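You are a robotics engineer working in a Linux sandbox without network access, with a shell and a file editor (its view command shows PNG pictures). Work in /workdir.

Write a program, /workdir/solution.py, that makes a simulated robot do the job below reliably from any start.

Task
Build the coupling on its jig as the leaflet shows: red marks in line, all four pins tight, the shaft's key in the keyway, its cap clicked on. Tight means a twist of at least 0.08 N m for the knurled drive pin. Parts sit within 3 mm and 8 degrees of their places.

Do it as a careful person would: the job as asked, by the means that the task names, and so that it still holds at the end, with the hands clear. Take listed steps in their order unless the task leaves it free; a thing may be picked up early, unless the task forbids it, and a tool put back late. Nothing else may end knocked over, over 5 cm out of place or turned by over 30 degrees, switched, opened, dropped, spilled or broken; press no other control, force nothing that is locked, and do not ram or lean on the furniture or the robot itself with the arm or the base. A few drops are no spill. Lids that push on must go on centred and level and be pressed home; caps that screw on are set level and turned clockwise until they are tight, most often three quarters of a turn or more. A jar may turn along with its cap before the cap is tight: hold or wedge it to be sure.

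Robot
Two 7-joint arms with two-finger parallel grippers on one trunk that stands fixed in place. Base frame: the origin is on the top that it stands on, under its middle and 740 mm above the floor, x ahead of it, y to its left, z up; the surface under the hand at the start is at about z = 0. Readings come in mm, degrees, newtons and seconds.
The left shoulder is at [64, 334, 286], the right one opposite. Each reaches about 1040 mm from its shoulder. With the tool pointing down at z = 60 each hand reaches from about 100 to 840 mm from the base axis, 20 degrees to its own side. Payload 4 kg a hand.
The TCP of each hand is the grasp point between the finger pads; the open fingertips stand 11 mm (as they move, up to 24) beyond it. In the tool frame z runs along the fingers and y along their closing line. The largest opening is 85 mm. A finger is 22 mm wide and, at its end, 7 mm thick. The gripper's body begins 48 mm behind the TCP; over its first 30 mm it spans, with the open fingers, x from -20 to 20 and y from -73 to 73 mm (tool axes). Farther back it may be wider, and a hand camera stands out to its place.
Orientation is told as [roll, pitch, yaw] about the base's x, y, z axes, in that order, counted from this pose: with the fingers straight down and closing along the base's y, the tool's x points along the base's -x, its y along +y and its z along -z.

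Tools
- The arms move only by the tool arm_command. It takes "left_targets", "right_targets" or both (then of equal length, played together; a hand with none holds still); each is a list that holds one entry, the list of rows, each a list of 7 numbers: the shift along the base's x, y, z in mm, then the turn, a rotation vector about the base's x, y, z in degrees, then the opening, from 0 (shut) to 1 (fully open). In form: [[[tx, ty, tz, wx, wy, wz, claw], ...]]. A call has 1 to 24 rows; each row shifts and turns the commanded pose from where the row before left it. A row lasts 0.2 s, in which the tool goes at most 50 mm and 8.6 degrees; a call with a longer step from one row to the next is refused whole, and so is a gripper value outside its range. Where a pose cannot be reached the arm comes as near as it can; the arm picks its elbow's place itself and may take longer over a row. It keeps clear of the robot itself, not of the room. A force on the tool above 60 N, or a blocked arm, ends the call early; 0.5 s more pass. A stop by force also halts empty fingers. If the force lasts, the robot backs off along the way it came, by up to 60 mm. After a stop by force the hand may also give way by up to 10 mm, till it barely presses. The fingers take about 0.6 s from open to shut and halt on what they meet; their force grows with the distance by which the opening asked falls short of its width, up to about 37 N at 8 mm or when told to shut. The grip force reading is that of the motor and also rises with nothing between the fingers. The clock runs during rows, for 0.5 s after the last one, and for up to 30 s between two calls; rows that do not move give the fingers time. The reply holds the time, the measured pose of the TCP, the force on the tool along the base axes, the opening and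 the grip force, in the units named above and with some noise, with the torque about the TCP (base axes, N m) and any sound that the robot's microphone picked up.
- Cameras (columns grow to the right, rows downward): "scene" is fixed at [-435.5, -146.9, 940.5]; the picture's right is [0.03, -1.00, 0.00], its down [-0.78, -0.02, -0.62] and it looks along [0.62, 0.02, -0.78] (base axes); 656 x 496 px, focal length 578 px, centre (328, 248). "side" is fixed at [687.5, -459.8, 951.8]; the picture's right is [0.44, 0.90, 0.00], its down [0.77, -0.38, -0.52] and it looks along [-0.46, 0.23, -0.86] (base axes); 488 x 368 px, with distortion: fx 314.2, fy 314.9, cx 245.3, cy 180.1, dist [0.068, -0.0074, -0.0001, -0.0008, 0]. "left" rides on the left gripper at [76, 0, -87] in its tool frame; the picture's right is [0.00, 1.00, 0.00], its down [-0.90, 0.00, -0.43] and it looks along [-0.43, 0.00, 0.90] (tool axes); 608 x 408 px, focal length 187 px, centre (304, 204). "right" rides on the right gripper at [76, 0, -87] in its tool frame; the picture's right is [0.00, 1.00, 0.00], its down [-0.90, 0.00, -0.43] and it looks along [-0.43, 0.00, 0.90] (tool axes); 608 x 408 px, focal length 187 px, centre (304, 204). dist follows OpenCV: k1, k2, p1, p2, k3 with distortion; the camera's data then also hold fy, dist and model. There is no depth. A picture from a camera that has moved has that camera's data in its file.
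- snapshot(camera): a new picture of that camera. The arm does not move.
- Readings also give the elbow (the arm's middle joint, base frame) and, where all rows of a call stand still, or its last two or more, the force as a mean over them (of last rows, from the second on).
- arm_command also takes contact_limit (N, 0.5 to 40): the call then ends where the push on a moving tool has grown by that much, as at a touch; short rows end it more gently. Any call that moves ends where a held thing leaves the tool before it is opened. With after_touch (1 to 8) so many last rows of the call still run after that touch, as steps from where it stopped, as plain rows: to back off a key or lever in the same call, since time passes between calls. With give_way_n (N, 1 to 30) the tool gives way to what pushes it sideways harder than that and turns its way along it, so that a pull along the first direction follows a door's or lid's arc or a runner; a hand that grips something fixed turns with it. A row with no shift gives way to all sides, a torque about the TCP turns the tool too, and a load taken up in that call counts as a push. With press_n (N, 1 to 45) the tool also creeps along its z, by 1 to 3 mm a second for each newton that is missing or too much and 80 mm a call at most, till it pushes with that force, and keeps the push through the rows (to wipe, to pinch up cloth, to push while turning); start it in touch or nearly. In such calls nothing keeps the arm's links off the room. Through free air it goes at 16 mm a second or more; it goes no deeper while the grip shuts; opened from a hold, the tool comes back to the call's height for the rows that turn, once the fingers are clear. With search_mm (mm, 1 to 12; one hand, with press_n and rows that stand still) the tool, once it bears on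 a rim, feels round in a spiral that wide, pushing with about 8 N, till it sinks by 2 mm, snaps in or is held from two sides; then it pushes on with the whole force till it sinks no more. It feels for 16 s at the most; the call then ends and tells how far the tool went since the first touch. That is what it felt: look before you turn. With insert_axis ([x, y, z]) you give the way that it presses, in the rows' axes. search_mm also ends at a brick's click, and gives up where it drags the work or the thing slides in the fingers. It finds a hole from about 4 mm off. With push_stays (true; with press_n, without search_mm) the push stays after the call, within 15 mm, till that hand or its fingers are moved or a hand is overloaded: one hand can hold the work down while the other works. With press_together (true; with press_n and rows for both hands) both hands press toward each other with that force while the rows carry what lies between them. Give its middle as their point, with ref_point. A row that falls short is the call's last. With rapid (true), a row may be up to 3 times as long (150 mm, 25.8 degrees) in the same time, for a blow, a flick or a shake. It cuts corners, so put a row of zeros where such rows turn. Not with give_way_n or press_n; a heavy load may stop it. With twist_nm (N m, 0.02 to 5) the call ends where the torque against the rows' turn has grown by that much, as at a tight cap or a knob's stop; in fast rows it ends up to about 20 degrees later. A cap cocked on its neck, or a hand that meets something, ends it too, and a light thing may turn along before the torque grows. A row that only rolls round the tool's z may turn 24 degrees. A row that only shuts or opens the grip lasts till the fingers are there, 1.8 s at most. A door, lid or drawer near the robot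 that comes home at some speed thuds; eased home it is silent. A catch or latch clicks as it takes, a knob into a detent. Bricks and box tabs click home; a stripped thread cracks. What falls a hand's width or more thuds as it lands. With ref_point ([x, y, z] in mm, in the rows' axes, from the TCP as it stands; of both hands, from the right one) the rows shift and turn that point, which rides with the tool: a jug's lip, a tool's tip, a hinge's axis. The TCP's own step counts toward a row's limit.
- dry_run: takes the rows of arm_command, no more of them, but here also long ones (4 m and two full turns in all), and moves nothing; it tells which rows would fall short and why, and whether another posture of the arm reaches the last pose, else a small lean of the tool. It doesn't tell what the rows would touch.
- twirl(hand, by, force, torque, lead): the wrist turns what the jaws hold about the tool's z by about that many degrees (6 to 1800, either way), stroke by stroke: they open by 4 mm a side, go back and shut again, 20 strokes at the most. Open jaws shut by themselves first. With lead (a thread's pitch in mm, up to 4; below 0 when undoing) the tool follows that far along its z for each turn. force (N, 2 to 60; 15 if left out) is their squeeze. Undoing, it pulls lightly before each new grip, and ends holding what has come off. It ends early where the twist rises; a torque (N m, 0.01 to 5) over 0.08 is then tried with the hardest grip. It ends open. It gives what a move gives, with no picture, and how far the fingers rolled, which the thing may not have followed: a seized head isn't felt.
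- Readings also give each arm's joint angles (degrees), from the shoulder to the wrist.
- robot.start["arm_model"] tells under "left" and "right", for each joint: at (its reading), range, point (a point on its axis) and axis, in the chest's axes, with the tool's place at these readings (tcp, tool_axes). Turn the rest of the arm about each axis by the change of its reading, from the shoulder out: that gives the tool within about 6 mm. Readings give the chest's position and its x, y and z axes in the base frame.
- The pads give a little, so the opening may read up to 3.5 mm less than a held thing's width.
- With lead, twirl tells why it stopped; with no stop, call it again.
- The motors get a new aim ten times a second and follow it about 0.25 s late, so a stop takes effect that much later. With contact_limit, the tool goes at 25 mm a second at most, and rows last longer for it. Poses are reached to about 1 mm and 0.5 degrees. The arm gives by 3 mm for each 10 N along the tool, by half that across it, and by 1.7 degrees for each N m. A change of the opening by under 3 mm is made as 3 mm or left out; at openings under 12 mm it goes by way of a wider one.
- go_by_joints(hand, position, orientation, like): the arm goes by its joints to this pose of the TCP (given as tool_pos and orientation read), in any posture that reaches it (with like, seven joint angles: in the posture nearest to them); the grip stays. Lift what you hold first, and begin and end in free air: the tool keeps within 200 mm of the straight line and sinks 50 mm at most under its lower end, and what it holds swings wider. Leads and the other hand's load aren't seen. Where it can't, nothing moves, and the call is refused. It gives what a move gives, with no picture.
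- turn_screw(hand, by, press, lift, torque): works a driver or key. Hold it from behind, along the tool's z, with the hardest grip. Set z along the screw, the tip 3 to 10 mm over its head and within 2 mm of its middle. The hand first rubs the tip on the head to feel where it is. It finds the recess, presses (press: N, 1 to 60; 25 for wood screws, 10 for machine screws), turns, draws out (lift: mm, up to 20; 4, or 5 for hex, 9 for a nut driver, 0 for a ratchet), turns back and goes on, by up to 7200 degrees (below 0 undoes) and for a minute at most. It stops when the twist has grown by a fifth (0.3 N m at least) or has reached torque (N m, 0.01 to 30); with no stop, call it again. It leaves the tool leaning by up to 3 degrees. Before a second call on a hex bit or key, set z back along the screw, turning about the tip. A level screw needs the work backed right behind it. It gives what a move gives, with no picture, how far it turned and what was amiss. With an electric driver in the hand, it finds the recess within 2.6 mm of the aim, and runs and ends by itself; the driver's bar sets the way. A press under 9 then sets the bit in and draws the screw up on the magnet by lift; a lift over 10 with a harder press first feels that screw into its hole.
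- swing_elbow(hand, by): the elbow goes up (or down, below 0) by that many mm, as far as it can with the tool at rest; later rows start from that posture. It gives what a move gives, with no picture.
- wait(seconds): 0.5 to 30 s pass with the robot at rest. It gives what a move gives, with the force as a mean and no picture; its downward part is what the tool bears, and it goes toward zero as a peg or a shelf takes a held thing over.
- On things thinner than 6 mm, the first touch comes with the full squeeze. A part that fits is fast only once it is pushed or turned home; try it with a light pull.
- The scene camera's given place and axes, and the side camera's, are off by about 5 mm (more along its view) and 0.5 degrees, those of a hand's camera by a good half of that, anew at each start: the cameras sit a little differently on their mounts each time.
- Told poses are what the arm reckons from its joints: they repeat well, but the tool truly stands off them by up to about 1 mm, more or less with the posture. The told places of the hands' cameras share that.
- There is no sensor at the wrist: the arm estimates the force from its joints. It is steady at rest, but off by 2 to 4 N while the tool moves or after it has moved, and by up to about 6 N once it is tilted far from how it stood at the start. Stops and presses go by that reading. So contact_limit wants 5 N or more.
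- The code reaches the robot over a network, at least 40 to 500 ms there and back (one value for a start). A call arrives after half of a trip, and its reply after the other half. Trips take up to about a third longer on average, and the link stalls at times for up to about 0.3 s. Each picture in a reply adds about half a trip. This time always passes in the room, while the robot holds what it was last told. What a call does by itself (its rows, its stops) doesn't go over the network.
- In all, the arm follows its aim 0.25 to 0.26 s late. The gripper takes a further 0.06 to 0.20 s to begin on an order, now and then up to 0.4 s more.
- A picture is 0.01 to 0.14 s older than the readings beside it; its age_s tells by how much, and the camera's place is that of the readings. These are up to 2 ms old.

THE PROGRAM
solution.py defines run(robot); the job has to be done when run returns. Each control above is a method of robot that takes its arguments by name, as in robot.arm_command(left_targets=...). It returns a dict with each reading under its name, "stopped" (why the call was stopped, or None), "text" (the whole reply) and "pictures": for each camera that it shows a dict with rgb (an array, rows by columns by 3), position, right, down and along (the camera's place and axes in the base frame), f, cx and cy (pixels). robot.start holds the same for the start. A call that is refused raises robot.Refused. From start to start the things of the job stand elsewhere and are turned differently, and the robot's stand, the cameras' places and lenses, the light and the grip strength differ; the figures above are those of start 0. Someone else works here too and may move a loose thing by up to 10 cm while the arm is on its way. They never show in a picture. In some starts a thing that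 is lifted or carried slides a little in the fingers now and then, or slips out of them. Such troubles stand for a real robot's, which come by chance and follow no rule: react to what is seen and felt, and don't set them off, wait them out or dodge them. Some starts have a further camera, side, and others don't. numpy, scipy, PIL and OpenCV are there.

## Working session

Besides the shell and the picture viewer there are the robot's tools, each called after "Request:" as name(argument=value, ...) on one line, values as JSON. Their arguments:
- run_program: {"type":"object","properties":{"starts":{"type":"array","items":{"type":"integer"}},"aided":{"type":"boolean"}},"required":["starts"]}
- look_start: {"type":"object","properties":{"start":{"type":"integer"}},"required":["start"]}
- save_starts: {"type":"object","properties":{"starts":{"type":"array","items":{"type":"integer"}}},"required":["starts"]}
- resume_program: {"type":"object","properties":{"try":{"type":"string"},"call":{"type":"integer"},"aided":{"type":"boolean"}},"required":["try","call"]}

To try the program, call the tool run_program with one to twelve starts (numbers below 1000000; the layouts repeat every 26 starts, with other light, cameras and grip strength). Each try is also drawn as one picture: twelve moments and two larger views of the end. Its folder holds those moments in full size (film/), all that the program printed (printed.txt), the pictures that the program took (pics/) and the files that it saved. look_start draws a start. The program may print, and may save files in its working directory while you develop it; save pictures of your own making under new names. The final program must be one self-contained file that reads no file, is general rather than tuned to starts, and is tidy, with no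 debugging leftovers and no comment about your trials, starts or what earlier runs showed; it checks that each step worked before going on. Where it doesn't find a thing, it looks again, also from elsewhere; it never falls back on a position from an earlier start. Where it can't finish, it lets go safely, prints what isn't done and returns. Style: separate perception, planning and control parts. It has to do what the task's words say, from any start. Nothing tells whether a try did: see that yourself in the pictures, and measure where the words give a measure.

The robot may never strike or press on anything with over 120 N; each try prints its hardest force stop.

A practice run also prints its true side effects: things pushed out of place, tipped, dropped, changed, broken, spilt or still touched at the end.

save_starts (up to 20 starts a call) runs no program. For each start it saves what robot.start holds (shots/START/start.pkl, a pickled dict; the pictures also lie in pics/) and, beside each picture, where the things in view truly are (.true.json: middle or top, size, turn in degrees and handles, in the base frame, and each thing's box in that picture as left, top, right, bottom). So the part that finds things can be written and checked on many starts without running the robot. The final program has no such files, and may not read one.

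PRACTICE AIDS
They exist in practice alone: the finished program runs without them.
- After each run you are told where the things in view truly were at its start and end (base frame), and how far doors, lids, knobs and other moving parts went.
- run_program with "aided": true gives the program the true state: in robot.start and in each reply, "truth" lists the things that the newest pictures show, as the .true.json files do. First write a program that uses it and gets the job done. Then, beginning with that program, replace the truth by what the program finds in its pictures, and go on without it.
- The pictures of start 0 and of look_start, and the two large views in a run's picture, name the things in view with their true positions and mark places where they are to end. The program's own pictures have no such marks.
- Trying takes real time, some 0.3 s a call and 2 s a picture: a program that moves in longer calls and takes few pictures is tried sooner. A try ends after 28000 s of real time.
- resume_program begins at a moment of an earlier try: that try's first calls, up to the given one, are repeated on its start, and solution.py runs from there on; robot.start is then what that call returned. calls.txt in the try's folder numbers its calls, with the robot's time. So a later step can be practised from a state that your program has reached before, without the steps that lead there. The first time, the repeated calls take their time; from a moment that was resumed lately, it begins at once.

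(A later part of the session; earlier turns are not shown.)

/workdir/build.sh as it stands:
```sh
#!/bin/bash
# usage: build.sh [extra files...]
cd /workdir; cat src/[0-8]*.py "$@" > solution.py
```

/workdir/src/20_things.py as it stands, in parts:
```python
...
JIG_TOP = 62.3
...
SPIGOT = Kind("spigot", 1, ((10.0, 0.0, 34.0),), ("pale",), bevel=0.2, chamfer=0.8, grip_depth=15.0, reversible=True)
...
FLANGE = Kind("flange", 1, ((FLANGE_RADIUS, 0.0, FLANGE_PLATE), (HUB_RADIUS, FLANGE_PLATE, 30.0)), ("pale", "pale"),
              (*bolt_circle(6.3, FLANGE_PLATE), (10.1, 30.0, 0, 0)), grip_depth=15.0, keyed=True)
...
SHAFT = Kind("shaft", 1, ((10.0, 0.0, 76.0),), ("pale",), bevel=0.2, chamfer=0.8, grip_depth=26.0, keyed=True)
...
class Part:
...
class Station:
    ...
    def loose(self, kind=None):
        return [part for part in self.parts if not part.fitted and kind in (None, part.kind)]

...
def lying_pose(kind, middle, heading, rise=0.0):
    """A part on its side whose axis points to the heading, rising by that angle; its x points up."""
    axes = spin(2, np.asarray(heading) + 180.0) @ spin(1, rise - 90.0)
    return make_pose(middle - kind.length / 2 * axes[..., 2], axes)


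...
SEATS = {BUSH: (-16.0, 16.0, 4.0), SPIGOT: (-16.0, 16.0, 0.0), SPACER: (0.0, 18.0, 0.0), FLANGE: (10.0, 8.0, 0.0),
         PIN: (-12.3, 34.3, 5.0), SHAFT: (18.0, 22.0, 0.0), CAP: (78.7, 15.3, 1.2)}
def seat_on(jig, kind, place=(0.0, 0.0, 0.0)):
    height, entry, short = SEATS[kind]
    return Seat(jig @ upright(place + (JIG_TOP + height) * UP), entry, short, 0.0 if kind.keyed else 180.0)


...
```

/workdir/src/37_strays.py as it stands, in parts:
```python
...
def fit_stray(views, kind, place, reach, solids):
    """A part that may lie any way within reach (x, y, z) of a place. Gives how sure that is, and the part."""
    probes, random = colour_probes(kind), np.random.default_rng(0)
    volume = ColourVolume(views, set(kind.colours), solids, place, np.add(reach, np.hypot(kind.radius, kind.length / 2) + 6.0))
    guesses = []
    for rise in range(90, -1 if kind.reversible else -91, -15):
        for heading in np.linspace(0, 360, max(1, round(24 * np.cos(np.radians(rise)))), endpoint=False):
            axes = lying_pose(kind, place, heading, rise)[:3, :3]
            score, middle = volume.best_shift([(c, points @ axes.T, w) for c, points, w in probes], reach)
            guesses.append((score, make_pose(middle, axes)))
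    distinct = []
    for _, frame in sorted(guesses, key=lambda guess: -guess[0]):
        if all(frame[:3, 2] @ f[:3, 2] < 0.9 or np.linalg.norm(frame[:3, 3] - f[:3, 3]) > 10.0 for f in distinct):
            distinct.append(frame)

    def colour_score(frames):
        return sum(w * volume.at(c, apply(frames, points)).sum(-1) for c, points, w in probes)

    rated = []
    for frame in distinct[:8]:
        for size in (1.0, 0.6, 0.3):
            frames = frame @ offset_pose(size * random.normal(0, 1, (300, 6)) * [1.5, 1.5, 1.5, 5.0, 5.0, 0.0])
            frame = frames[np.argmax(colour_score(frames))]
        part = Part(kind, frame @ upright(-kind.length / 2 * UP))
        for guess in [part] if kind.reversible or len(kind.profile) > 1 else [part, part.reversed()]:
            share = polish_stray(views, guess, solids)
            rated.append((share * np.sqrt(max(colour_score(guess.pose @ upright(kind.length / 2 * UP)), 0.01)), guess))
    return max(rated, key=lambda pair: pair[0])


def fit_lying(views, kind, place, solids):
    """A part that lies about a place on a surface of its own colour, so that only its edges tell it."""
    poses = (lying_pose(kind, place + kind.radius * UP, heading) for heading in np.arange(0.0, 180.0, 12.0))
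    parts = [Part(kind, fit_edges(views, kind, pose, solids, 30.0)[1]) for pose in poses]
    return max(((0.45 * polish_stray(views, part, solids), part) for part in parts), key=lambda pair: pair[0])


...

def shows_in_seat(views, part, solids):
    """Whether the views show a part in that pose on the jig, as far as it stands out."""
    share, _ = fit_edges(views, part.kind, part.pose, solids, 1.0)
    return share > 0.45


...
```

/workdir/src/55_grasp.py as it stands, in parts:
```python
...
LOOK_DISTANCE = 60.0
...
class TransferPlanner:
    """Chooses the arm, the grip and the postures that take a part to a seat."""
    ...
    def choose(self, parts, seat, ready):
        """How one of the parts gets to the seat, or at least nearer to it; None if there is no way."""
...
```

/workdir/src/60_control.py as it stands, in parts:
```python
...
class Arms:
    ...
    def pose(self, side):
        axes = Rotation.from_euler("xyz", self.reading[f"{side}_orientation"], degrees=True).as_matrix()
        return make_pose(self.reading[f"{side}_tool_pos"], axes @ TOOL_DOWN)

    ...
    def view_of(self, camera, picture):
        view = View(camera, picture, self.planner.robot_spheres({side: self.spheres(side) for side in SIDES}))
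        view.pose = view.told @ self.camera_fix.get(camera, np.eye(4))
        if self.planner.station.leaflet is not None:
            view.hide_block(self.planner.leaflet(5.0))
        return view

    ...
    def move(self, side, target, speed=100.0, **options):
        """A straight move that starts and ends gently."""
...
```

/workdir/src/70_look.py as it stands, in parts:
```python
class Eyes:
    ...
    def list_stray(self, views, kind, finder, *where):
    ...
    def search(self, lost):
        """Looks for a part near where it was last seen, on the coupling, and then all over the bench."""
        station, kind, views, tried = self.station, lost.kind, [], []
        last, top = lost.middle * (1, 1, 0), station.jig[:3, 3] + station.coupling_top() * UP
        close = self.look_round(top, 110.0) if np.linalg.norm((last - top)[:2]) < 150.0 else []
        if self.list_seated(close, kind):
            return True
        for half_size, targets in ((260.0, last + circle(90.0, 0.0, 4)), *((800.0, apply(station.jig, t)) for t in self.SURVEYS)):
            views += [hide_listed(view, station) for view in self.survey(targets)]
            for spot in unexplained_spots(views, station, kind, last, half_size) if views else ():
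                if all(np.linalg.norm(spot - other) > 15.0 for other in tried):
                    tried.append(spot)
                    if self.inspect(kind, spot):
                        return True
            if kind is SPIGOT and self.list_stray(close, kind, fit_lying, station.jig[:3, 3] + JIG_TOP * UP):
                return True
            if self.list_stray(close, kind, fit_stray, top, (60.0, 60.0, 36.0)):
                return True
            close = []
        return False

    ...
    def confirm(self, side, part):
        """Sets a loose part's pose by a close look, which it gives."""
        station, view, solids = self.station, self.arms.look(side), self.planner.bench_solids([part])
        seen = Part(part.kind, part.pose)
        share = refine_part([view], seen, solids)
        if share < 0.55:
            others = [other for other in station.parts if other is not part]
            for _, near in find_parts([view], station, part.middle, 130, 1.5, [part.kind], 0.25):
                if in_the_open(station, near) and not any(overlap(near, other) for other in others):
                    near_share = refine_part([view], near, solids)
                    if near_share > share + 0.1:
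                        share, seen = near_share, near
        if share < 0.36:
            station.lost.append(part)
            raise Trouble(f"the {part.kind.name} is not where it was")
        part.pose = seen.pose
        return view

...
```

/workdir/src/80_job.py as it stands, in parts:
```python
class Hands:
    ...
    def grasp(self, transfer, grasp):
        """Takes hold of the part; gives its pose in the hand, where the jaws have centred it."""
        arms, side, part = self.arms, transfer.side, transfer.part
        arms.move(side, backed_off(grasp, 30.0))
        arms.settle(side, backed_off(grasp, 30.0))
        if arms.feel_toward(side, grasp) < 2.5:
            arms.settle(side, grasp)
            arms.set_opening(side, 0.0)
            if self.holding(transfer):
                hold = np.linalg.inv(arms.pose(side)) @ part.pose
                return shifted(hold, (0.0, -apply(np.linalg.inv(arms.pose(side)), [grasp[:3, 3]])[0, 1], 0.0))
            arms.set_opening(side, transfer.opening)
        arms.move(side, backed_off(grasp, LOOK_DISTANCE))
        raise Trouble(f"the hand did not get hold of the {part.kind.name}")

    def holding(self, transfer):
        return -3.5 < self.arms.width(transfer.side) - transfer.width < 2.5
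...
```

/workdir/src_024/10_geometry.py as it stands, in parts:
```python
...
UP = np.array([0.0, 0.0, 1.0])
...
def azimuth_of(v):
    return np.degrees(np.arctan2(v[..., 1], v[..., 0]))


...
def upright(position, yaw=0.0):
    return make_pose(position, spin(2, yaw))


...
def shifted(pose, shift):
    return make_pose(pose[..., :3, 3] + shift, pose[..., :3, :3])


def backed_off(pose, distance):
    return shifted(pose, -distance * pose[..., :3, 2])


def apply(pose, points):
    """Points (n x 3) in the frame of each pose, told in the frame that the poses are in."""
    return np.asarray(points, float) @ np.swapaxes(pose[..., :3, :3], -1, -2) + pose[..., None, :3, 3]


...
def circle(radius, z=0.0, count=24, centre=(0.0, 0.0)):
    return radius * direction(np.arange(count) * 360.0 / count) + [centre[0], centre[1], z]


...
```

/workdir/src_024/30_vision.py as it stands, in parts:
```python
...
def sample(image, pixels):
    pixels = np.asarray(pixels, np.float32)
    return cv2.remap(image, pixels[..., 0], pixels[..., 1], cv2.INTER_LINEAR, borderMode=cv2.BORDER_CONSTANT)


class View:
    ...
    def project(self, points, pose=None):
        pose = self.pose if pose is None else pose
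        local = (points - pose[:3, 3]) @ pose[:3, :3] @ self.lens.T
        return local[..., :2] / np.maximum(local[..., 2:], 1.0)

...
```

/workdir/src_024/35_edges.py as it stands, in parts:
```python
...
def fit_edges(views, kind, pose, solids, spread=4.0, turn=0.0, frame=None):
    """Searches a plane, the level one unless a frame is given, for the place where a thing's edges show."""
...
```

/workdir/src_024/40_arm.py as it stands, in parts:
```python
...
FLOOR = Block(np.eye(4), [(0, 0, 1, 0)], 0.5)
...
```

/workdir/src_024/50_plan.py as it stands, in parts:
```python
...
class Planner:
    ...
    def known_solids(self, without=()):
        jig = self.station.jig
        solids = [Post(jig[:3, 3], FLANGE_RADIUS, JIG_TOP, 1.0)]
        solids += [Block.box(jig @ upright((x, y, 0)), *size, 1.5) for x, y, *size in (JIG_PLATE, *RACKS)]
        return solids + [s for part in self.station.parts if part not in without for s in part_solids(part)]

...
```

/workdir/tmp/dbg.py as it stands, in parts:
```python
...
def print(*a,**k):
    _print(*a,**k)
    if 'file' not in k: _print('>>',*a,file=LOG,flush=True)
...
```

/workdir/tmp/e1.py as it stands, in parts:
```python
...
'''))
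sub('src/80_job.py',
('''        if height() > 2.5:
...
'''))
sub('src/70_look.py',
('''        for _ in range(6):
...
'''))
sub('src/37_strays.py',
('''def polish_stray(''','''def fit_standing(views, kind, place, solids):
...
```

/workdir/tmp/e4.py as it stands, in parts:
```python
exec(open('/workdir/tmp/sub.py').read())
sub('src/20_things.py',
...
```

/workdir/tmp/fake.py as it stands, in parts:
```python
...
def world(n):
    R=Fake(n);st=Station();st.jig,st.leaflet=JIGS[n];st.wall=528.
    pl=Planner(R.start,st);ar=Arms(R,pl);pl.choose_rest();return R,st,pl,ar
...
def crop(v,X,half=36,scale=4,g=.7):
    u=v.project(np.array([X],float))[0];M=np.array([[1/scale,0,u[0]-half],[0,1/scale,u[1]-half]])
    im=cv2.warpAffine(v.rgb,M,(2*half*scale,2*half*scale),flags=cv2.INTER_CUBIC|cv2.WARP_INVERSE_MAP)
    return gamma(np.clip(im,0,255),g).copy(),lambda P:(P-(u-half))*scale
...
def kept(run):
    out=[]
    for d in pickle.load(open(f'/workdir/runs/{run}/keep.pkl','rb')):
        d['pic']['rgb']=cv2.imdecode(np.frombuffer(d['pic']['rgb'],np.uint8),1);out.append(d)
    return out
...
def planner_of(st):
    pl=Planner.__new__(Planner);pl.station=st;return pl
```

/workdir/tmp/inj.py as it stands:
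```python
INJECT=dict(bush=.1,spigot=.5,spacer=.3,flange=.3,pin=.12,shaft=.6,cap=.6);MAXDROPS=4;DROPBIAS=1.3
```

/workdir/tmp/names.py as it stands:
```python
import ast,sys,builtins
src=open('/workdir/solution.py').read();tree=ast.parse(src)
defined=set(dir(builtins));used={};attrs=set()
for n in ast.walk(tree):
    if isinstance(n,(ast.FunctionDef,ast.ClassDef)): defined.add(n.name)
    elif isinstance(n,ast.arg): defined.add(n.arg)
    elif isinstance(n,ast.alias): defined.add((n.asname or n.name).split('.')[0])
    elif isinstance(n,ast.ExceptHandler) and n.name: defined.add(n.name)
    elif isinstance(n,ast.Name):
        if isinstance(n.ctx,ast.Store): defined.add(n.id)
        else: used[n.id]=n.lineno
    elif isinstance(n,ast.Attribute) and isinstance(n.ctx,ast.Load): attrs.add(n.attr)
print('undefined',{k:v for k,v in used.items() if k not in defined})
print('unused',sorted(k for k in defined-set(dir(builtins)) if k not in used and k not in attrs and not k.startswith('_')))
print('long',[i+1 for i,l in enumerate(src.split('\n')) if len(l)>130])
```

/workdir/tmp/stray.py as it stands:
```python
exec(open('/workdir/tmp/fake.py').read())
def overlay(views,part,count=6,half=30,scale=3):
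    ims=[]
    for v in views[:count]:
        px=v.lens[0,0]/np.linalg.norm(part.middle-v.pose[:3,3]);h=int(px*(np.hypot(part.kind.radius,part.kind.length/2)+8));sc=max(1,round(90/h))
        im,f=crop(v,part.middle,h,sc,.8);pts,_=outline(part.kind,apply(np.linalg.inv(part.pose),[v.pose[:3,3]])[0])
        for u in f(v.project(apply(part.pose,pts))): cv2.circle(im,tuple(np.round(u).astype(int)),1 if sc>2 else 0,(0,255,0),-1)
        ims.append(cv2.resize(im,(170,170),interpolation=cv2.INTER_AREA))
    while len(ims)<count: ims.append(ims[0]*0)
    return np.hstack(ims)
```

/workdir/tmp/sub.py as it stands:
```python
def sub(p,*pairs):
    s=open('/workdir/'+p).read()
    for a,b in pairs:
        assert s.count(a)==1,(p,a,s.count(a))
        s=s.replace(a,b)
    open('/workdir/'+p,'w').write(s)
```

Request:
run_program(starts=[3,27,30,34,38,42], aided=true)

```text
start 3: the program ran to its end; ended at 1428 s after 548 calls; force stops 0; side effects: none; picture: runs/025_start3/film.png
truly, at the start (base frame, mm): buffer bush middle [521.0, -251.0, 12.0], turned 167.0 degrees; buffer bush middle [510.0, -378.0, 12.0], turned 171.0 degrees; buffer bush middle [463.0, -222.0, 12.0], turned -23.0 degrees; buffer bush middle [511.0, -310.0, 12.0], turned -146.0 degrees; centring spigot middle [169.0, -358.0, 17.0], turned 60.0 degrees; bronze spacer middle [377.0, -141.0, 5.0], turned 14.0 degrees; coupling flange middle [228.0, 84.0, 15.0], turned 132.0 degrees; keyed shaft middle [249.0, -142.0, 38.0], turned -77.0 degrees; shaft cap middle [69.0, -207.0, 9.0], turned -169.0 degrees; knurled drive pin middle [170.0, -250.0, 9.0], turned -139.0 degrees; knurled drive pin middle [553.0, -578.0, 9.0], turned 3.0 degrees; knurled drive pin middle [416.0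, -356.0, 9.0], turned 7.0 degrees; knurled drive pin middle [388.0, -515.0, 9.0], turned -40.0 degrees; leaflet middle [578.0, -58.0, 133.0], turned -52.0 degrees
truly, at the end (base frame, mm): buffer bush middle [332.0, -218.0, 58.0], turned -136.0 degrees; buffer bush middle [289.0, -262.0, 58.0], turned -94.0 degrees; buffer bush middle [332.0, -305.0, 58.0], turned -57.0 degrees; buffer bush middle [376.0, -262.0, 58.0], turned -102.0 degrees; centring spigot middle [116.0, -373.0, 10.0], turned 3.0 degrees; bronze spacer middle [377.0, -141.0, 5.0], turned 14.0 degrees; coupling flange middle [228.0, 84.0, 15.0], turned 132.0 degrees; keyed shaft middle [249.0, -142.0, 38.0], turned -77.0 degrees; shaft cap middle [69.0, -207.0, 9.0], turned -169.0 degrees; knurled drive pin middle [170.0, -250.0, 9.0], turned -139.0 degrees; knurled drive pin middle [553.0, -578.0, 9.0], turned 3.0 degrees; knurled drive pin middle [416.0, -356.0, 9.0], turned 7.0 degrees; knurled drive pin middle [388.0, -515.0, 9.0], turned -40.0 degrees; buffer box middle [290.0, 346.0, 26.0], turned -37.0 degrees
put in bush 2: the hand did not get hold of the bush
put in the spigot: INJECTED drop at [ 172. -358.   37.] tilt 1 from jig 187
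The spigot was found again.
put in the spigot: INJECTED drop at [ 180. -356.   46.] tilt 1 from jig 179
The spigot was found again.
put in the spigot: INJECTED drop at [ 189. -366.   29.] tilt 81 from jig 178
The spigot was not found.
put in the spigot: no spigot is in sight
The spigot was not found.
put in the spigot: no spigot is in sight
The spigot was not found.
put in the spigot: no spigot is in sight
Not done: put in the spigot; put on the spacer; put on the flange, red marks in line; put in pin 1; put in pin 2; put in pin 3; put in pin 4; tighten pin 1; tighten pin 2; tighten pin 3; tighten pin 4; put in the shaft, key in the keyway; click on the cap

start 27: the program ran to its end; ended at 1028 s after 305 calls; force stops 0; side effects: none; picture: runs/025_start27/film.png
truly, at the start (base frame, mm): buffer bush middle [184.0, 194.0, 12.0], turned 176.0 degrees; buffer bush middle [260.0, -73.0, 12.0], turned 73.0 degrees; buffer bush middle [384.0, -171.0, 12.0], turned -83.0 degrees; buffer bush middle [91.0, -69.0, 12.0], turned 24.0 degrees; centring spigot middle [152.0, -27.0, 17.0], turned -120.0 degrees; bronze spacer middle [250.0, 285.0, 5.0], turned 44.0 degrees; coupling flange middle [209.0, 498.0, 15.0], turned 27.0 degrees; keyed shaft middle [333.0, 226.0, 38.0], turned -144.0 degrees; shaft cap middle [99.0, 166.0, 9.0], turned -160.0 degrees; knurled drive pin middle [370.0, 66.0, 9.0], turned 66.0 degrees; knurled drive pin middle [293.0, 90.0, 9.0], turned 13.0 degrees; knurled drive pin middle [-44.0, -114.0, 9.0], turned -178.0 degrees; knurled drive pin middle [219.0, -252.0, 9.0], turned 115.0 degrees; leaflet middle [538.0, 103.0, 133.0], turned -83.0 degrees; buffer box middle [600.0, 540.0, 26.0], turned -82.0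 degrees
truly, at the end (base frame, mm): buffer bush middle [169.0, 49.0, 58.0], turned -136.0 degrees; buffer bush middle [231.0, 49.0, 58.0], turned 128.0 degrees; buffer bush middle [231.0, 111.0, 58.0], turned -83.0 degrees; buffer bush middle [169.0, 111.0, 58.0], turned 87.0 degrees; centring spigot middle [296.0, -5.0, 10.0], turned -126.0 degrees; bronze spacer middle [250.0, 285.0, 5.0], turned 44.0 degrees; coupling flange middle [209.0, 498.0, 15.0], turned 27.0 degrees; keyed shaft middle [333.0, 226.0, 38.0], turned -144.0 degrees; shaft cap middle [99.0, 166.0, 9.0], turned -160.0 degrees; knurled drive pin middle [370.0, 66.0, 9.0], turned 66.0 degrees; knurled drive pin middle [293.0, 105.0, 8.0], turned 104.0 degrees; knurled drive pin middle [-44.0, -114.0, 9.0], turned -178.0 degrees; knurled drive pin middle [219.0, -252.0, 9.0], turned 115.0 degrees
put in the spigot: INJECTED drop at [270.  74.  96.] tilt 0 from jig 71
The spigot was found again.
put in the spigot: the spigot is not where it was
The spigot was found again.
put in the spigot: the spigot is not where it was
The spigot was found again.
put in the spigot: the spigot is not where it was
The spigot was found again.
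put in the spigot: the spigot is not where it was
The spigot was found again.
put in the spigot: the spigot is not where it was
Not done: put in the spigot; put on the spacer; put on the flange, red marks in line; put in pin 1; put in pin 2; put in pin 3; put in pin 4; tighten pin 1; tighten pin 2; tighten pin 3; tighten pin 4; put in the shaft, key in the keyway; click on the cap

start 30: the program ran to its end; ended at 1884 s after 675 calls; force stops 0; side effects: none; picture: runs/025_start30/film.png
truly, at the start (base frame, mm): buffer bush middle [111.0, -101.0, 12.0], turned 67.0 degrees; buffer bush middle [374.0, -535.0, 12.0], turned -130.0 degrees; buffer bush middle [135.0, -350.0, 12.0], turned -80.0 degrees; buffer bush middle [337.0, -191.0, 12.0], turned 41.0 degrees; centring spigot middle [44.0, -184.0, 17.0], turned 142.0 degrees; bronze spacer middle [221.0, 88.0, 5.0], turned -30.0 degrees; coupling flange middle [305.0, 273.0, 15.0], turned -57.0 degrees; keyed shaft middle [129.0, -213.0, 38.0], turned 83.0 degrees; shaft cap middle [273.0, 5.0, 9.0], turned -131.0 degrees; knurled drive pin middle [345.0, -276.0, 9.0], turned -68.0 degrees; knurled drive pin middle [270.0, -472.0, 9.0], turned -22.0 degrees; knurled drive pin middle [468.0, -395.0, 9.0], turned -32.0 degrees; knurled drive pin middle [322.0, -402.0, 9.0], turned -153.0 degrees; leaflet middle [506.0, -81.0, 133.0], turned -91.0 degrees; coupling carton middle [640.0, -740.0, 65.0], turned -93.0 degrees
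truly, at the end (base frame, mm): buffer bush middle [281.0, -251.0, 58.0], turned 164.0 degrees; buffer bush middle [281.0, -189.0, 58.0], turned -41.0 degrees; buffer bush middle [219.0, -189.0, 58.0], turned -94.0 degrees; buffer bush middle [219.0, -251.0, 58.0], turned 30.0 degrees; centring spigot middle [259.0, -228.0, 79.0], turned -146.0 degrees; bronze spacer middle [221.0, 88.0, 5.0], turned -30.0 degrees; coupling flange middle [305.0, 273.0, 15.0], turned -57.0 degrees; keyed shaft middle [129.0, -213.0, 38.0], turned 83.0 degrees; shaft cap middle [273.0, 5.0, 9.0], turned -131.0 degrees; knurled drive pin middle [345.0, -276.0, 9.0], turned -68.0 degrees; knurled drive pin middle [270.0, -472.0, 9.0], turned -22.0 degrees; knurled drive pin middle [468.0, -395.0, 9.0], turned -32.0 degrees; knurled drive pin middle [322.0, -402.0, 9.0], turned -153.0 degrees; spot drill middle [340.0, 805.0, 48.0], turned 90.0 degrees
put in the spigot: INJECTED drop at [ 129. -142.   37.] tilt 0 from jig 144
The spigot was found again.
put in the spigot: INJECTED drop at [ 249. -220.   95.] tilt 0 from jig 1
The spigot was not found.
put in the spigot: no spigot is in sight
The spigot was not found.
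put in the spigot: no spigot is in sight
The spigot was not found.
put in the spigot: no spigot is in sight
The spigot was not found.
put in the spigot: no spigot is in sight
Not done: put in the spigot; put on the spacer; put on the flange, red marks in line; put in pin 1; put in pin 2; put in pin 3; put in pin 4; tighten pin 1; tighten pin 2; tighten pin 3; tighten pin 4; put in the shaft, key in the keyway; click on the cap

start 34: the program ran to its end; ended at 2032 s after 728 calls; force stops 0; side effects: buffer on the floor; picture: runs/025_start34/film.png
truly, at the start (base frame, mm): buffer bush middle [428.0, -431.0, 12.0], turned -143.0 degrees; buffer bush middle [126.0, -117.0, 12.0], turned -103.0 degrees; buffer bush middle [351.0, -392.0, 12.0], turned 82.0 degrees; buffer bush middle [262.0, -552.0, 12.0], turned -50.0 degrees; centring spigot middle [168.0, -331.0, 17.0], turned 15.0 degrees; bronze spacer middle [402.0, -156.0, 5.0], turned 62.0 degrees; coupling flange middle [223.0, 204.0, 15.0], turned 84.0 degrees; keyed shaft middle [176.0, -245.0, 38.0], turned 53.0 degrees; shaft cap middle [109.0, -174.0, 9.0], turned -61.0 degrees; knurled drive pin middle [258.0, -44.0, 9.0], turned 172.0 degrees; knurled drive pin middle [277.0, -379.0, 9.0], turned -36.0 degrees; knurled drive pin middle [325.0, -455.0, 9.0], turned 118.0 degrees; knurled drive pin middle [378.0, -229.0, 9.0], turned 156.0 degrees; leaflet middle [573.0, -304.0, 133.0], turned -86.0 degrees
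truly, at the end (base frame, mm): buffer bush middle [281.0, -251.0, 58.0], turned -112.0 degrees; buffer bush middle [-254.0, -173.0, -728.0], turned 140.0 degrees; buffer bush middle [219.0, -251.0, 58.0], turned 9.0 degrees; buffer bush middle [281.0, -189.0, 58.0], turned 23.0 degrees; centring spigot middle [168.0, -331.0, 17.0], turned 15.0 degrees; bronze spacer middle [402.0, -156.0, 5.0], turned 62.0 degrees; coupling flange middle [223.0, 204.0, 15.0], turned 84.0 degrees; keyed shaft middle [176.0, -245.0, 38.0], turned 53.0 degrees; shaft cap middle [109.0, -174.0, 9.0], turned -61.0 degrees; knurled drive pin middle [258.0, -44.0, 9.0], turned 172.0 degrees; knurled drive pin middle [277.0, -379.0, 9.0], turned -36.0 degrees; knurled drive pin middle [325.0, -455.0, 9.0], turned 118.0 degrees; knurled drive pin middle [378.0, -229.0, 9.0], turned 156.0 degrees; spot drill middle [340.0, 805.0, 48.0], turned 90.0 degrees
put in bush 1: the left arm was stopped on its way: stopped (left hand): the held thing left the tool; the commanded pose is now the measured one
The bush was not found.
put in bush 4: no bush is in sight
The bush was not found.
put in bush 4: no bush is in sight
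The bush was not found.
put in bush 4: no bush is in sight
The bush was not found.
put in bush 4: no bush is in sight
The bush was not found.
put in bush 4: no bush is in sight
The bush was not found.
put in bush 4: no bush is in sight
Not done: put in bush 4; put in the spigot; put on the spacer; put on the flange, red marks in line; put in pin 1; put in pin 2; put in pin 3; put in pin 4; tighten pin 1; tighten pin 2; tighten pin 3; tighten pin 4; put in the shaft, key in the keyway; click on the cap

start 38: the program ran to its end; ended at 770 s after 271 calls; force stops 0; side effects: none; picture: runs/025_start38/film.png
truly, at the start (base frame, mm): buffer bush middle [627.0, -371.0, 12.0], turned 153.0 degrees; buffer bush middle [569.0, -289.0, 12.0], turned -168.0 degrees; buffer bush middle [495.0, -292.0, 12.0], turned -179.0 degrees; buffer bush middle [478.0, -206.0, 12.0], turned -61.0 degrees; centring spigot middle [156.0, -77.0, 17.0], turned 51.0 degrees; bronze spacer middle [224.0, -118.0, 5.0], turned 114.0 degrees; coupling flange middle [162.0, 63.0, 15.0], turned 117.0 degrees; keyed shaft middle [16.0, -184.0, 38.0], turned 174.0 degrees; shaft cap middle [258.0, -32.0, 9.0], turned 144.0 degrees; knurled drive pin middle [708.0, -459.0, 9.0], turned -32.0 degrees; knurled drive pin middle [301.0, -568.0, 9.0], turned -115.0 degrees; knurled drive pin middle [353.0, -486.0, 9.0], turned 127.0 degrees; knurled drive pin middle [563.0, -421.0, 9.0], turned -70.0 degrees; leaflet middle [587.0, -58.0, 133.0], turned -34.0 degrees
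truly, at the end (base frame, mm): buffer bush middle [288.0, -262.0, 58.0], turned -69.0 degrees; buffer bush middle [333.0, -218.0, 58.0], turned -76.0 degrees; buffer bush middle [376.0, -262.0, 58.0], turned -135.0 degrees; buffer bush middle [332.0, -306.0, 58.0], turned -61.0 degrees; centring spigot middle [332.0, -262.0, 63.0], turned 21.0 degrees; bronze spacer middle [332.0, -262.0, 67.0], turned 159.0 degrees; coupling flange middle [215.0, -27.0, 26.0], turned 58.0 degrees; keyed shaft middle [16.0, -184.0, 38.0], turned 174.0 degrees; shaft cap middle [259.0, -33.0, 9.0], turned 144.0 degrees; knurled drive pin middle [708.0, -459.0, 9.0], turned -32.0 degrees; knurled drive pin middle [301.0, -568.0, 9.0], turned -115.0 degrees; knurled drive pin middle [353.0, -486.0, 9.0], turned 127.0 degrees; knurled drive pin middle [563.0, -421.0, 9.0], turned -70.0 degrees; buffer box middle [290.0, 346.0, 26.0], turned -37.0 degrees
put on the flange, red marks in line: INJECTED drop at [218. -24.  62.] tilt 5 from jig 263
The flange was found again.
put on the flange, red marks in line: no way to bring a flange to its place
The flange was found again.
put on the flange, red marks in line: no way to bring a flange to its place
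The flange was found again.
put on the flange, red marks in line: no way to bring a flange to its place
The flange was found again.
put on the flange, red marks in line: no way to bring a flange to its place
The flange was found again.
put on the flange, red marks in line: no way to bring a flange to its place
Not done: put on the flange, red marks in line; put in pin 1; put in pin 2; put in pin 3; put in pin 4; tighten pin 1; tighten pin 2; tighten pin 3; tighten pin 4; put in the shaft, key in the keyway; click on the cap

start 42: the program ran to its end; ended at 2321 s after 667 calls; force stops 0; side effects: none; picture: runs/025_start42/film.png
truly, at the start (base frame, mm): buffer bush middle [493.0, -384.0, 12.0], turned -141.0 degrees; buffer bush middle [285.0, -353.0, 12.0], turned -150.0 degrees; buffer bush middle [582.0, -344.0, 12.0], turned -44.0 degrees; buffer bush middle [425.0, -227.0, 12.0], turned 25.0 degrees; centring spigot middle [48.0, -117.0, 17.0], turned 17.0 degrees; bronze spacer middle [313.0, -128.0, 5.0], turned 120.0 degrees; coupling flange middle [191.0, 74.0, 15.0], turned -77.0 degrees; keyed shaft middle [231.0, -144.0, 38.0], turned 179.0 degrees; shaft cap middle [181.0, -280.0, 9.0], turned -3.0 degrees; knurled drive pin middle [570.0, -415.0, 9.0], turned 99.0 degrees; knurled drive pin middle [456.0, -354.0, 9.0], turned 33.0 degrees; knurled drive pin middle [548.0, -529.0, 9.0], turned 88.0 degrees; knurled drive pin middle [426.0, -297.0, 9.0], turned -145.0 degrees; leaflet middle [626.0, -119.0, 133.0], turned -51.0 degrees
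truly, at the end (base frame, mm): buffer bush middle [377.0, -262.0, 58.0], turned -89.0 degrees; buffer bush middle [333.0, -217.0, 58.0], turned -60.0 degrees; buffer bush middle [289.0, -261.0, 58.0], turned -121.0 degrees; buffer bush middle [333.0, -305.0, 58.0], turned 0.0 degrees; centring spigot middle [333.0, -262.0, 63.0], turned -14.0 degrees; bronze spacer middle [333.0, -261.0, 67.0], turned 119.0 degrees; coupling flange middle [333.0, -262.0, 87.0], turned -45.0 degrees; keyed shaft middle [332.0, -263.0, 118.0], turned -48.0 degrees; shaft cap middle [333.0, -262.0, 150.0], turned -7.0 degrees; knurled drive pin middle [377.0, -262.0, 80.0], turned -59.0 degrees; knurled drive pin middle [333.0, -218.0, 80.0], turned 73.0 degrees; knurled drive pin middle [332.0, -306.0, 80.0], turned -53.0 degrees; knurled drive pin middle [289.0, -261.0, 80.0], turned 101.0 degrees; buffer box middle [290.0, 346.0, 26.0], turned -37.0 degrees
put in bush 2: INJECTED drop at [ 403. -314.   71.] tilt 5 from jig 88
The bush was found again.
put in bush 2: INJECTED drop at [ 392. -360.   54.] tilt 91 from jig 116
The bush was found again.
put in pin 1: INJECTED drop at [ 368. -564.   36.] tilt 51 from jig 304
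The pin was found again.
put in pin 1: INJECTED drop at [ 314. -491.   31.] tilt 54 from jig 231
The pin was found again.
The coupling is built.
```

```bash
cd /workdir && echo ---34; awk '/STEP put in bush 1/,/STEP put in bush 2/' runs/025_start34/log.txt | cut -c1-220 | head -24; echo ---27; awk '/INJECTED/,0' runs/025_start27/log.txt | cut -c1-200 | grep -v "go_by\|look_from" | head -40; echo ---38; awk '/INJECTED/,0' runs/025_start38/log.txt | cut -c1-200 | grep -v "go_by\|look_from" | head -12; echo ---30;  awk '/from jig 1$/,0' runs/025_start30/log.txt | cut -c1-200 | grep -v "go_by\|look_from" | head -14; echo ---3; awk '/STEP put in bush 2/,/did not get hold/' runs/025_start3/log.txt | cut -c1-220 | head -24
```

```text
---34
STEP put in bush 1 after call 57
TRANSFER bush [ 125.3 -116.6   12. ] left  0 0 22.0 42.0 2.0 [ 81.5  33.9   0.  102.5   0.   43.7  38.5] [ 74.6  49.2   0.   66.3   0.   64.6 105.5]
   58 195.7 set_opening arm_c l  [386.3, 190.8, 230.4] [-1.2, -1.0, 0.0] 42.0 
   59 201.8 <genexpr> go_by l  [125.2, -117.1, 97.7] [1.0, 1.2, -0.1] 42.0 
   60 look left confirm
     refine bush 0.74 err [-0.2  0.3  0. ] tilt 0/0
   61 203.6 move arm_c l  [126.1, -115.7, 68.5] [-2.0, 0.1, 1.9] 42.0 
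   62 204.8 move arm_c l  [125.9, -117.4, 68.6] [-0.6, 1.1, 0.6] 42.0 
   63 207.3 move arm_c l {'contact_limit': 7.0} [125.5, -117.1, 38.6] [-1.6, 1.2, 1.4] 42.0 
   64 208.9 set_opening arm_c l  [125.5, -117.2, 38.9] [-1.7, 0.9, 1.6] 21.3 
   65 214.5 move arm_c l  [126.0, -116.0, 57.7] [-0.2, -0.3, -2.0] 21.3 
   66 216.8 <genexpr> go_by l  [132.8, -145.3, 59.0] [-0.8, 1.8, 0.7] 21.3 
   67 218.1 <genexpr> go_by l  [145.9, -129.6, 125.8] [-1.5, 0.0, -0.3] 21.3 
   68 220.0 <genexpr> go_by l  [189.7, -212.2, 121.4] [-2.3, -0.8, 1.0] 0.0 ['stopped (left hand): the held thing left the tool; the commanded pose is now the measured ']
   69 221.2 carry_out wait r {'seconds': 0.5} [-198.8, -591.3, 447.7] [-0.3, -0.2, -1.4] 85.1 ['heard: thud, thud']
   70 222.4 set_opening arm_c l  [189.4, -212.0, 121.2] [-3.6, -0.3, 0.7] 10.1 
   71 224.0 move arm_c l  [189.7, -212.1, 172.1] [-0.7, 0.8, -0.5] 10.1 
>> put in bush 1: the left arm was stopped on its way: stopped (left hand): the held thing left the tool; the commanded pose is now the measured one
   72 232.8 <genexpr> go_by l  [278.4, -219.2, 168.3] [-2.7, 1.4, 0.0] 10.1 
   73 look left look_from
   74 238.7 <genexpr> go_by l  [249.5, -190.7, 168.7] [0.2, -1.8, 1.0] 10.1 
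   75 look left look_from
   76 252.1 <genexpr> go_by l  [221.2, -219.3, 168.4] [-1.3, 0.2, -1.5] 10.1 
   77 look left look_from
---27
>> put in the spigot: INJECTED drop at [270.  74.  96.] tilt 0 from jig 71
     seat spigot 0.17 False err [-96.6  85.1  53.3] tilt 0/90
     spots [array([295.7,  -6.1,   0. ]), array([304.7,  98.9,   0. ]), array([148.7,  14.9,   0. ])]
     stray spigot at [295.7  -6.1  26. ] [184, 186, 188, 190] sure 0.43 [295.2  -5.4  10.3] err [-0.8 -0.4  0.3] tilt 90/90 4s
     refine spigot 0.58 err [-0.8 -0.3  0. ] tilt 90/90
>> The spigot was found again.
TRANSFER spigot [295.2  -5.3  10. ] right stage 45 -45 20.0 40.0 2.4 [ 19.7  50.4   0.   97.3 -38.4  67.8 152.1] [61.6 61.4  0.  72.  19.  88.3 19.6]
   191 537.3 set_opening arm_c r  [296.1, -5.7, 111.7] [-1.6, 1.1, 0.0] 40.0 
   193 look right confirm
     refine spigot 0.32 err [1.7 1.9 0. ] tilt 90/90
     refine spigot 0.35 err [12.2 -4.6  7. ] tilt 0/90
     refine spigot 0.16 err [-0.8  4.2  7. ] tilt 0/90
>> put in the spigot: the spigot is not where it was
     seat spigot 0.19 False err [-96.6  85.1  53.3] tilt 0/90
     spots [array([293.7,  -3.8,   0. ]), array([305.7,  98.2,   0. ]), array([146.7,  14.2,   0. ])]
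     stray spigot at [293.7  -3.8  26. ] [211, 213, 215, 217] sure 0.42 [295.2  -5.3  10.5] err [-0.8 -0.3  0.5] tilt 89/90 5s
     refine spigot 0.55 err [-0.8 -0.3  0. ] tilt 90/90
>> The spigot was found again.
TRANSFER spigot [295.2  -5.3  10. ] right stage 45 -45 20.0 40.0 6.1 [ 19.2  49.9   0.   98.8 -39.4  66.6 152.2] [60.5 62.   0.  70.5 17.7 89.6 18.5]
   218 652.5 set_opening arm_c r  [293.8, -3.9, 111.8] [-2.2, 0.7, -1.6] 40.0 
   220 look right confirm
     refine spigot 0.27 err [1.7 2.  0. ] tilt 90/90
     refine spigot 0.27 err [-0.4 -1.7  7. ] tilt 0/90
     refine spigot 0.30 err [12.2 -4.9  7. ] tilt 0/90
>> put in the spigot: the spigot is not where it was
     seat spigot 0.15 False err [-96.6  85.1  53.3] tilt 0/90
     spots [array([293.7,  -3.8,   0. ]), array([305.7, 107.2,   0. ]), array([ 152.7, -204.8,    0. ])]
     stray spigot at [293.7  -3.8  26. ] [238, 240, 242, 244] sure 0.40 [295.2  -5.3  10.6] err [-0.8 -0.3  0.6] tilt 89/90 3s
     refine spigot 0.52 err [-0.6 -0.3  0. ] tilt 90/90
>> The spigot was found again.
TRANSFER spigot [295.4  -5.3  10. ] right stage 45 -45 20.0 40.0 10.0 [ 19.1  49.8   0.   99.  -39.6  66.5 152.2] [61.7 61.3  0.  72.2 19.2 88.1 19.7]
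   245 768.6 set_opening arm_c r  [294.3, -4.0, 111.7] [-0.9, -0.9, 0.2] 40.0 
   247 look right confirm
     refine spigot 0.26 err [1.6 1.9 0. ] tilt 90/90
     refine spigot 0.29 err [-0.2 -1.   7. ] tilt 0/90
     refine spigot 0.21 err [12.1 -5.4  7. ] tilt 0/90
>> put in the spigot: the spigot is not where it was
     seat spigot 0.17 False err [-96.6  85.1  53.3] tilt 0/90
     spots [array([293.9,  -3.8,   0. ]), array([305.9, 107.2,   0. ]), array([ 152.9, -204.8,    0. ])]
     stray spigot at [293.9  -3.8  26. ] [265, 267, 269, 271] sure 0.43 [295.2  -5.5  10.7] err [-0.8 -0.5  0.7] tilt 90/90 2s
---38
>> put on the flange, red marks in line: INJECTED drop at [218. -24.  62.] tilt 5 from jig 263
     spots [array([216.6, -25.8,   0. ])]
     stray flange at [216.6 -25.8  26. ] [200, 202, 204, 206] sure 0.49 [218.5 -28.2   9.3] err [  3.5  -1.2 -16.7] tilt 169/11 14s
>> The flange was found again.
>> put on the flange, red marks in line: no way to bring a flange to its place
     spots [array([217. , -26.7,   0. ])]
     stray flange at [217.  -26.7  26. ] [216, 218, 220, 222] sure 0.51 [218.5 -28.    9.5] err [  3.5  -1.  -16.5] tilt 169/11 8s
>> The flange was found again.
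>> put on the flange, red marks in line: no way to bring a flange to its place
     spots [array([217. , -26.5,   0. ])]
     stray flange at [217.  -26.5  26. ] [232, 234, 236, 238] sure 0.48 [218.5 -28.1   9.4] err [  3.5  -1.1 -16.6] tilt 169/11 10s
>> The flange was found again.
---30
>> put in the spigot: INJECTED drop at [ 249. -220.   95.] tilt 0 from jig 1
     seat spigot 0.29 False err [ -8.9   8.5 -15.7] tilt 0/0
     spots [array([ 200. , -284.2,    0. ]), array([ 200. , -155.2,    0. ]), array([ 191. , -479.2,    0. ])]
     stray spigot at [ 200.  -284.2   26. ] [231, 233, 237, 241] sure 0.11 [ 201.9 -275.3   17.7] err [-57.1 -47.3 -61.3] tilt 81/0 2s
     refine spigot 0.11 err [-53.5 -54.2 -62. ] tilt 0/0
     stray spigot at [ 200.  -155.2   26. ] [245, 248, 251, 253] sure 0.09 [ 200.3 -167.7   13.8] err [-58.7  60.3 -65.2] tilt 76/0 4s
     refine spigot 0.16 err [-69.5  23.6 -62. ] tilt 0/0
     stray spigot at [ 191.  -479.2   26. ] [259, 262, 265, 268] sure 0.00 [ 186.4 -503.4   14.5] err [ -72.6 -275.4  -64.5] tilt 78/0 5s
     refine spigot 0.15 err [ -66.7 -279.7  -62. ] tilt 0/0
     stray spigot at [ 250.1 -219.5   70.3] [215, 217, 219, 221] sure 0.12 [ 245.3 -255.7   69.3] err [-13.7 -27.7  -9.7] tilt 75/0 5s
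     spots [array([ 200. , -284.2,    0. ]), array([605. , 282.8,   0. ]), array([ 197. , -155.2,    0. ])]
     spots [array([ 200. , -284.2,    0. ]), array([ 197. , -155.2,    0. ]), array([605. , 282.8,   0. ])]
>> The spigot was not found.
>> put in the spigot: no spigot is in sight
---3
STEP put in bush 2 after call 67
TRANSFER bush [ 509.4 -378.4   12. ] right  0 0 22.0 42.0 2.2 [ -6.3  33.9   0.  102.3   0.   43.7 103.8] [ 11.9  19.6   0.  124.9   0.   35.5 145.6]
   68 200.3 set_opening arm_c r  [-221.7, -567.5, 447.5] [-0.5, 0.2, -1.4] 41.5 
   69 203.2 <genexpr> go_by l  [382.9, -4.3, 417.0] [-1.0, -1.7, -2.1] 30.3 
   70 206.0 <genexpr> go_by l  [189.7, 267.8, 448.2] [-0.2, -0.6, -0.8] 30.3 
   71 209.7 <genexpr> go_by r  [190.8, -759.8, 270.8] [0.7, -1.2, -1.3] 41.5 
   72 213.4 <genexpr> go_by r  [509.1, -377.9, 98.0] [0.7, 0.8, -1.8] 41.5 
   73 look right confirm
     refine bush 0.75 err [-0.5  0.3  0. ] tilt 0/0
   74 215.1 move arm_c r  [509.5, -377.9, 68.3] [0.5, 0.3, -0.1] 41.5 
   75 217.4 move arm_c r {'contact_limit': 7.0} [509.8, -377.9, 38.4] [1.5, -1.0, 0.2] 41.5 
   76 218.6 set_opening arm_c r  [509.9, -378.6, 38.8] [1.6, -0.6, -0.1] 0.0 
   77 220.2 set_opening arm_c r  [509.9, -378.6, 38.8] [1.5, -0.7, 0.2] 42.5 
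   78 221.8 move arm_c r  [509.3, -377.4, 98.1] [0.1, 1.7, -1.2] 42.5 
>> put in bush 2: the hand did not get hold of the bush
```

```bash
cd /workdir && cat > tmp/t39.py <<'EOF'
exec(open('/workdir/tmp/stray.py').read())
rows=[]
K={d['n']:d for d in kept('025_start27')}
V=[view_of(K[n])[0] for n in (184,186,188,190,193,220)];st=view_of(K[193])[1];p=st.loose(SPIGOT)[0];rows.append(overlay(V,p))
rows.append(np.hstack([cv2.resize(crop(v,p.middle,40,2,.8)[0],(170,170)) for v in V]))
K={d['n']:d for d in kept('025_start30')}
V=[view_of(K[n])[0] for n in (215,217,219,221)];p=Part(SPIGOT,upright((259,-228,62.3)));rows.append(overlay(V,p))
K={d['n']:d for d in kept('025_start38')}
V=[view_of(K[n])[0] for n in (200,202,204,206)];st=view_of(K[216])[1];p=Part(FLANGE,upright((215,-27,11)));rows.append(np.hstack([cv2.resize(crop(v,p.middle,80,2,.8)[0],(255,255)) for v in V]))
cv2.imwrite('tmp/o.png',np.vstack(rows)[...,::-1].astype(np.uint8))
EOF
python tmp/t39.py
```

```text
(no output)
```

View /workdir/tmp/o.png

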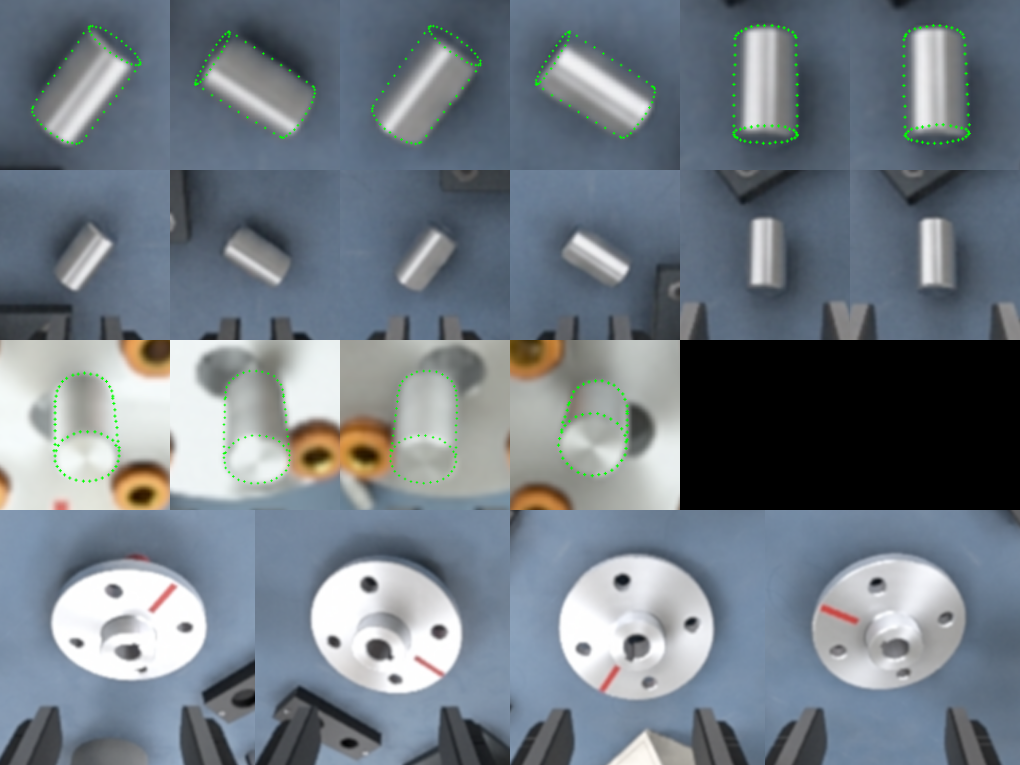

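```bash
cd /workdir && cat > tmp/e5.py <<'EOF'
exec(open('/workdir/tmp/sub.py').read())
sub('src/37_strays.py',
('for rise in range(90, -1 if kind.reversible else -91, -15):','for rise in range(90, -1 if kind.reversible or kind is FLANGE else -91, -15):'),
('''def fit_lying(views, kind, place, solids):
    """A part that lies about a place on a surface of its own colour, so that only its edges tell it."""
    poses = (lying_pose(kind, place + kind.radius * UP, heading) for heading in np.arange(0.0, 180.0, 12.0))
    parts = [Part(kind, fit_edges(views, kind, pose, solids, 30.0)[1]) for pose in poses]
''','''def fit_on_metal(views, kind, place, solids):
    """A part that stands or lies about a place on a surface of its own colour, so that only its edges tell it."""
    poses = [upright(place), *(lying_pose(kind, place + kind.radius * UP, heading) for heading in np.arange(0.0, 180.0, 12.0))]
    parts = [Part(kind, fit_edges(views, kind, pose, solids, 30.0)[1]) for pose in poses]
'''),
('''def shows_in_seat(''','''def shows_colours(view, part):
    """Whether a view has the part's colours where it is taken to be."""
    shares = [sample(view.colour(colour), view.project(apply(part.pose, [circle(0.4 * radius, z, 6) for z in np.linspace(z0, z1, 7)[1:-1]])))
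              for (radius, z0, z1), colour in zip(part.kind.profile, part.kind.colours)]
    return np.mean(shares) > 0.6


def shows_in_seat('''))
sub('src/70_look.py',
('''            if kind is SPIGOT and self.list_stray(close, kind, fit_lying, station.jig[:3, 3] + JIG_TOP * UP):
                return True
''','''            level = station.jig[:3, 3] + (JIG_TOP + (SEATS[FLANGE][0] + FLANGE.length) * (kind is SHAFT)) * UP
            if kind in (SPIGOT, SHAFT) and self.list_stray(close, kind, fit_on_metal, level):
                return True
'''),
('''        if share < 0.55:
            others''','''        if share < 0.55 and not part.at_rest and shows_colours(view, part):
            return view
        if share < 0.55:
            others'''))
sub('src/80_job.py',
('''        arms.move(side, backed_off(grasp, LOOK_DISTANCE))
''','''        arms.move(side, backed_off(grasp, LOOK_DISTANCE))
        if not part.at_rest:
            self.station.lost.append(part)
'''))
EOF
python tmp/e5.py; cat > tmp/t40.py <<'EOF'
exec(open('/workdir/tmp/stray.py').read())
K={d['n']:d for d in kept('025_start27')}
for n in (193,220,247):
    v,st=view_of(K[n]);p=st.loose(SPIGOT)[0];print(n,shows_colours(v,p),[shows_colours(v,Part(SPIGOT,shifted(p.pose,d*p.pose[:3,1]))) for d in (3,6,9,12)],[shows_colours(v,Part(SPIGOT,shifted(p.pose,d*p.pose[:3,2]))) for d in (5,10,20)])
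K={d['n']:d for d in kept('025_start30')}
V=[view_of(K[n])[0] for n in (215,217,219,221)];st=view_of(K[215])[1];t=time.time();s,p=fit_on_metal(V,SPIGOT,st.jig[:3,3]+JIG_TOP*UP,planner_of(st).known_solids()+[FLOOR]);print(s,p.middle,p.tilt,time.time()-t)
K={d['n']:d for d in kept('025_start27')}
ns=[n for n in K if K[n]['by']=='look_from' and 160<n<176][:4];print(ns)
V=[view_of(K[n])[0] for n in ns];st=view_of(K[ns[0]])[1];t=time.time();s,p=fit_on_metal(V,SPIGOT,st.jig[:3,3]+JIG_TOP*UP,planner_of(st).known_solids()+[FLOOR]);print('none there',s,p.middle,p.tilt,time.time()-t)
K={d['n']:d for d in kept('024_start3')}
V=[view_of(K[n])[0] for n in (538,540,542,544)];st=view_of(K[538])[1];t=time.time();s,p=fit_on_metal(V,SHAFT,st.jig[:3,3]+(JIG_TOP+40)*UP,planner_of(st).known_solids()+[FLOOR]);print('no shaft there',s,p.middle,p.tilt,time.time()-t)
K={d['n']:d for d in kept('025_start38')}
V=[view_of(K[n])[0] for n in (200,202,204,206)];st=view_of(K[200])[1];s,p=fit_stray(V,FLANGE,np.array([216.6,-25.8,26]),(24,24,24),planner_of(st).known_solids()+[FLOOR]);print(s,p.middle,p.tilt,azimuth_of(p.pose[:3,0]))
R,s2,pl,ar=world(12);s2.parts=st.parts+[p];s2.surveyed=True;tp=TransferPlanner(pl);x=tp.choose([p],seat_on(s2.jig,FLANGE),lambda p:p.at_rest);print(x and (x.cost,x.seat.on_bench))
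EOF
python tmp/t40.py
```

```text
193 True [np.True_, np.True_, np.False_, np.False_] [np.True_, np.True_, np.False_]
220 True [np.True_, np.True_, np.False_, np.False_] [np.True_, np.True_, np.False_]
247 True [np.True_, np.True_, np.False_, np.False_] [np.True_, np.True_, np.False_]
0.25829596412556055 [ 258.78 -227.42   79.92] 2.1130140849365837 7.4882824420928955
[168, 170, 172, 174]
none there 0.12621951219512198 [173.42  95.83  71.64] 80.58507857256812 7.5706565380096436
no shaft there 0.17448979591836736 [ 332.7  -262.09  138.54] 0.43097929619032416 7.194452524185181
0.2935582766542689 [215.11 -27.79  26.84] 11.104605245023516 -32.42809592483405
(np.float64(0.8037876636457184), True)
```

```bash
cd /workdir && ./build.sh && python tmp/names.py; ./build.sh tmp/dbg.py tmp/inj.py
```

```text
undefined {}
unused []
long [483, 786, 869, 1301, 1504, 1554, 1849]
```

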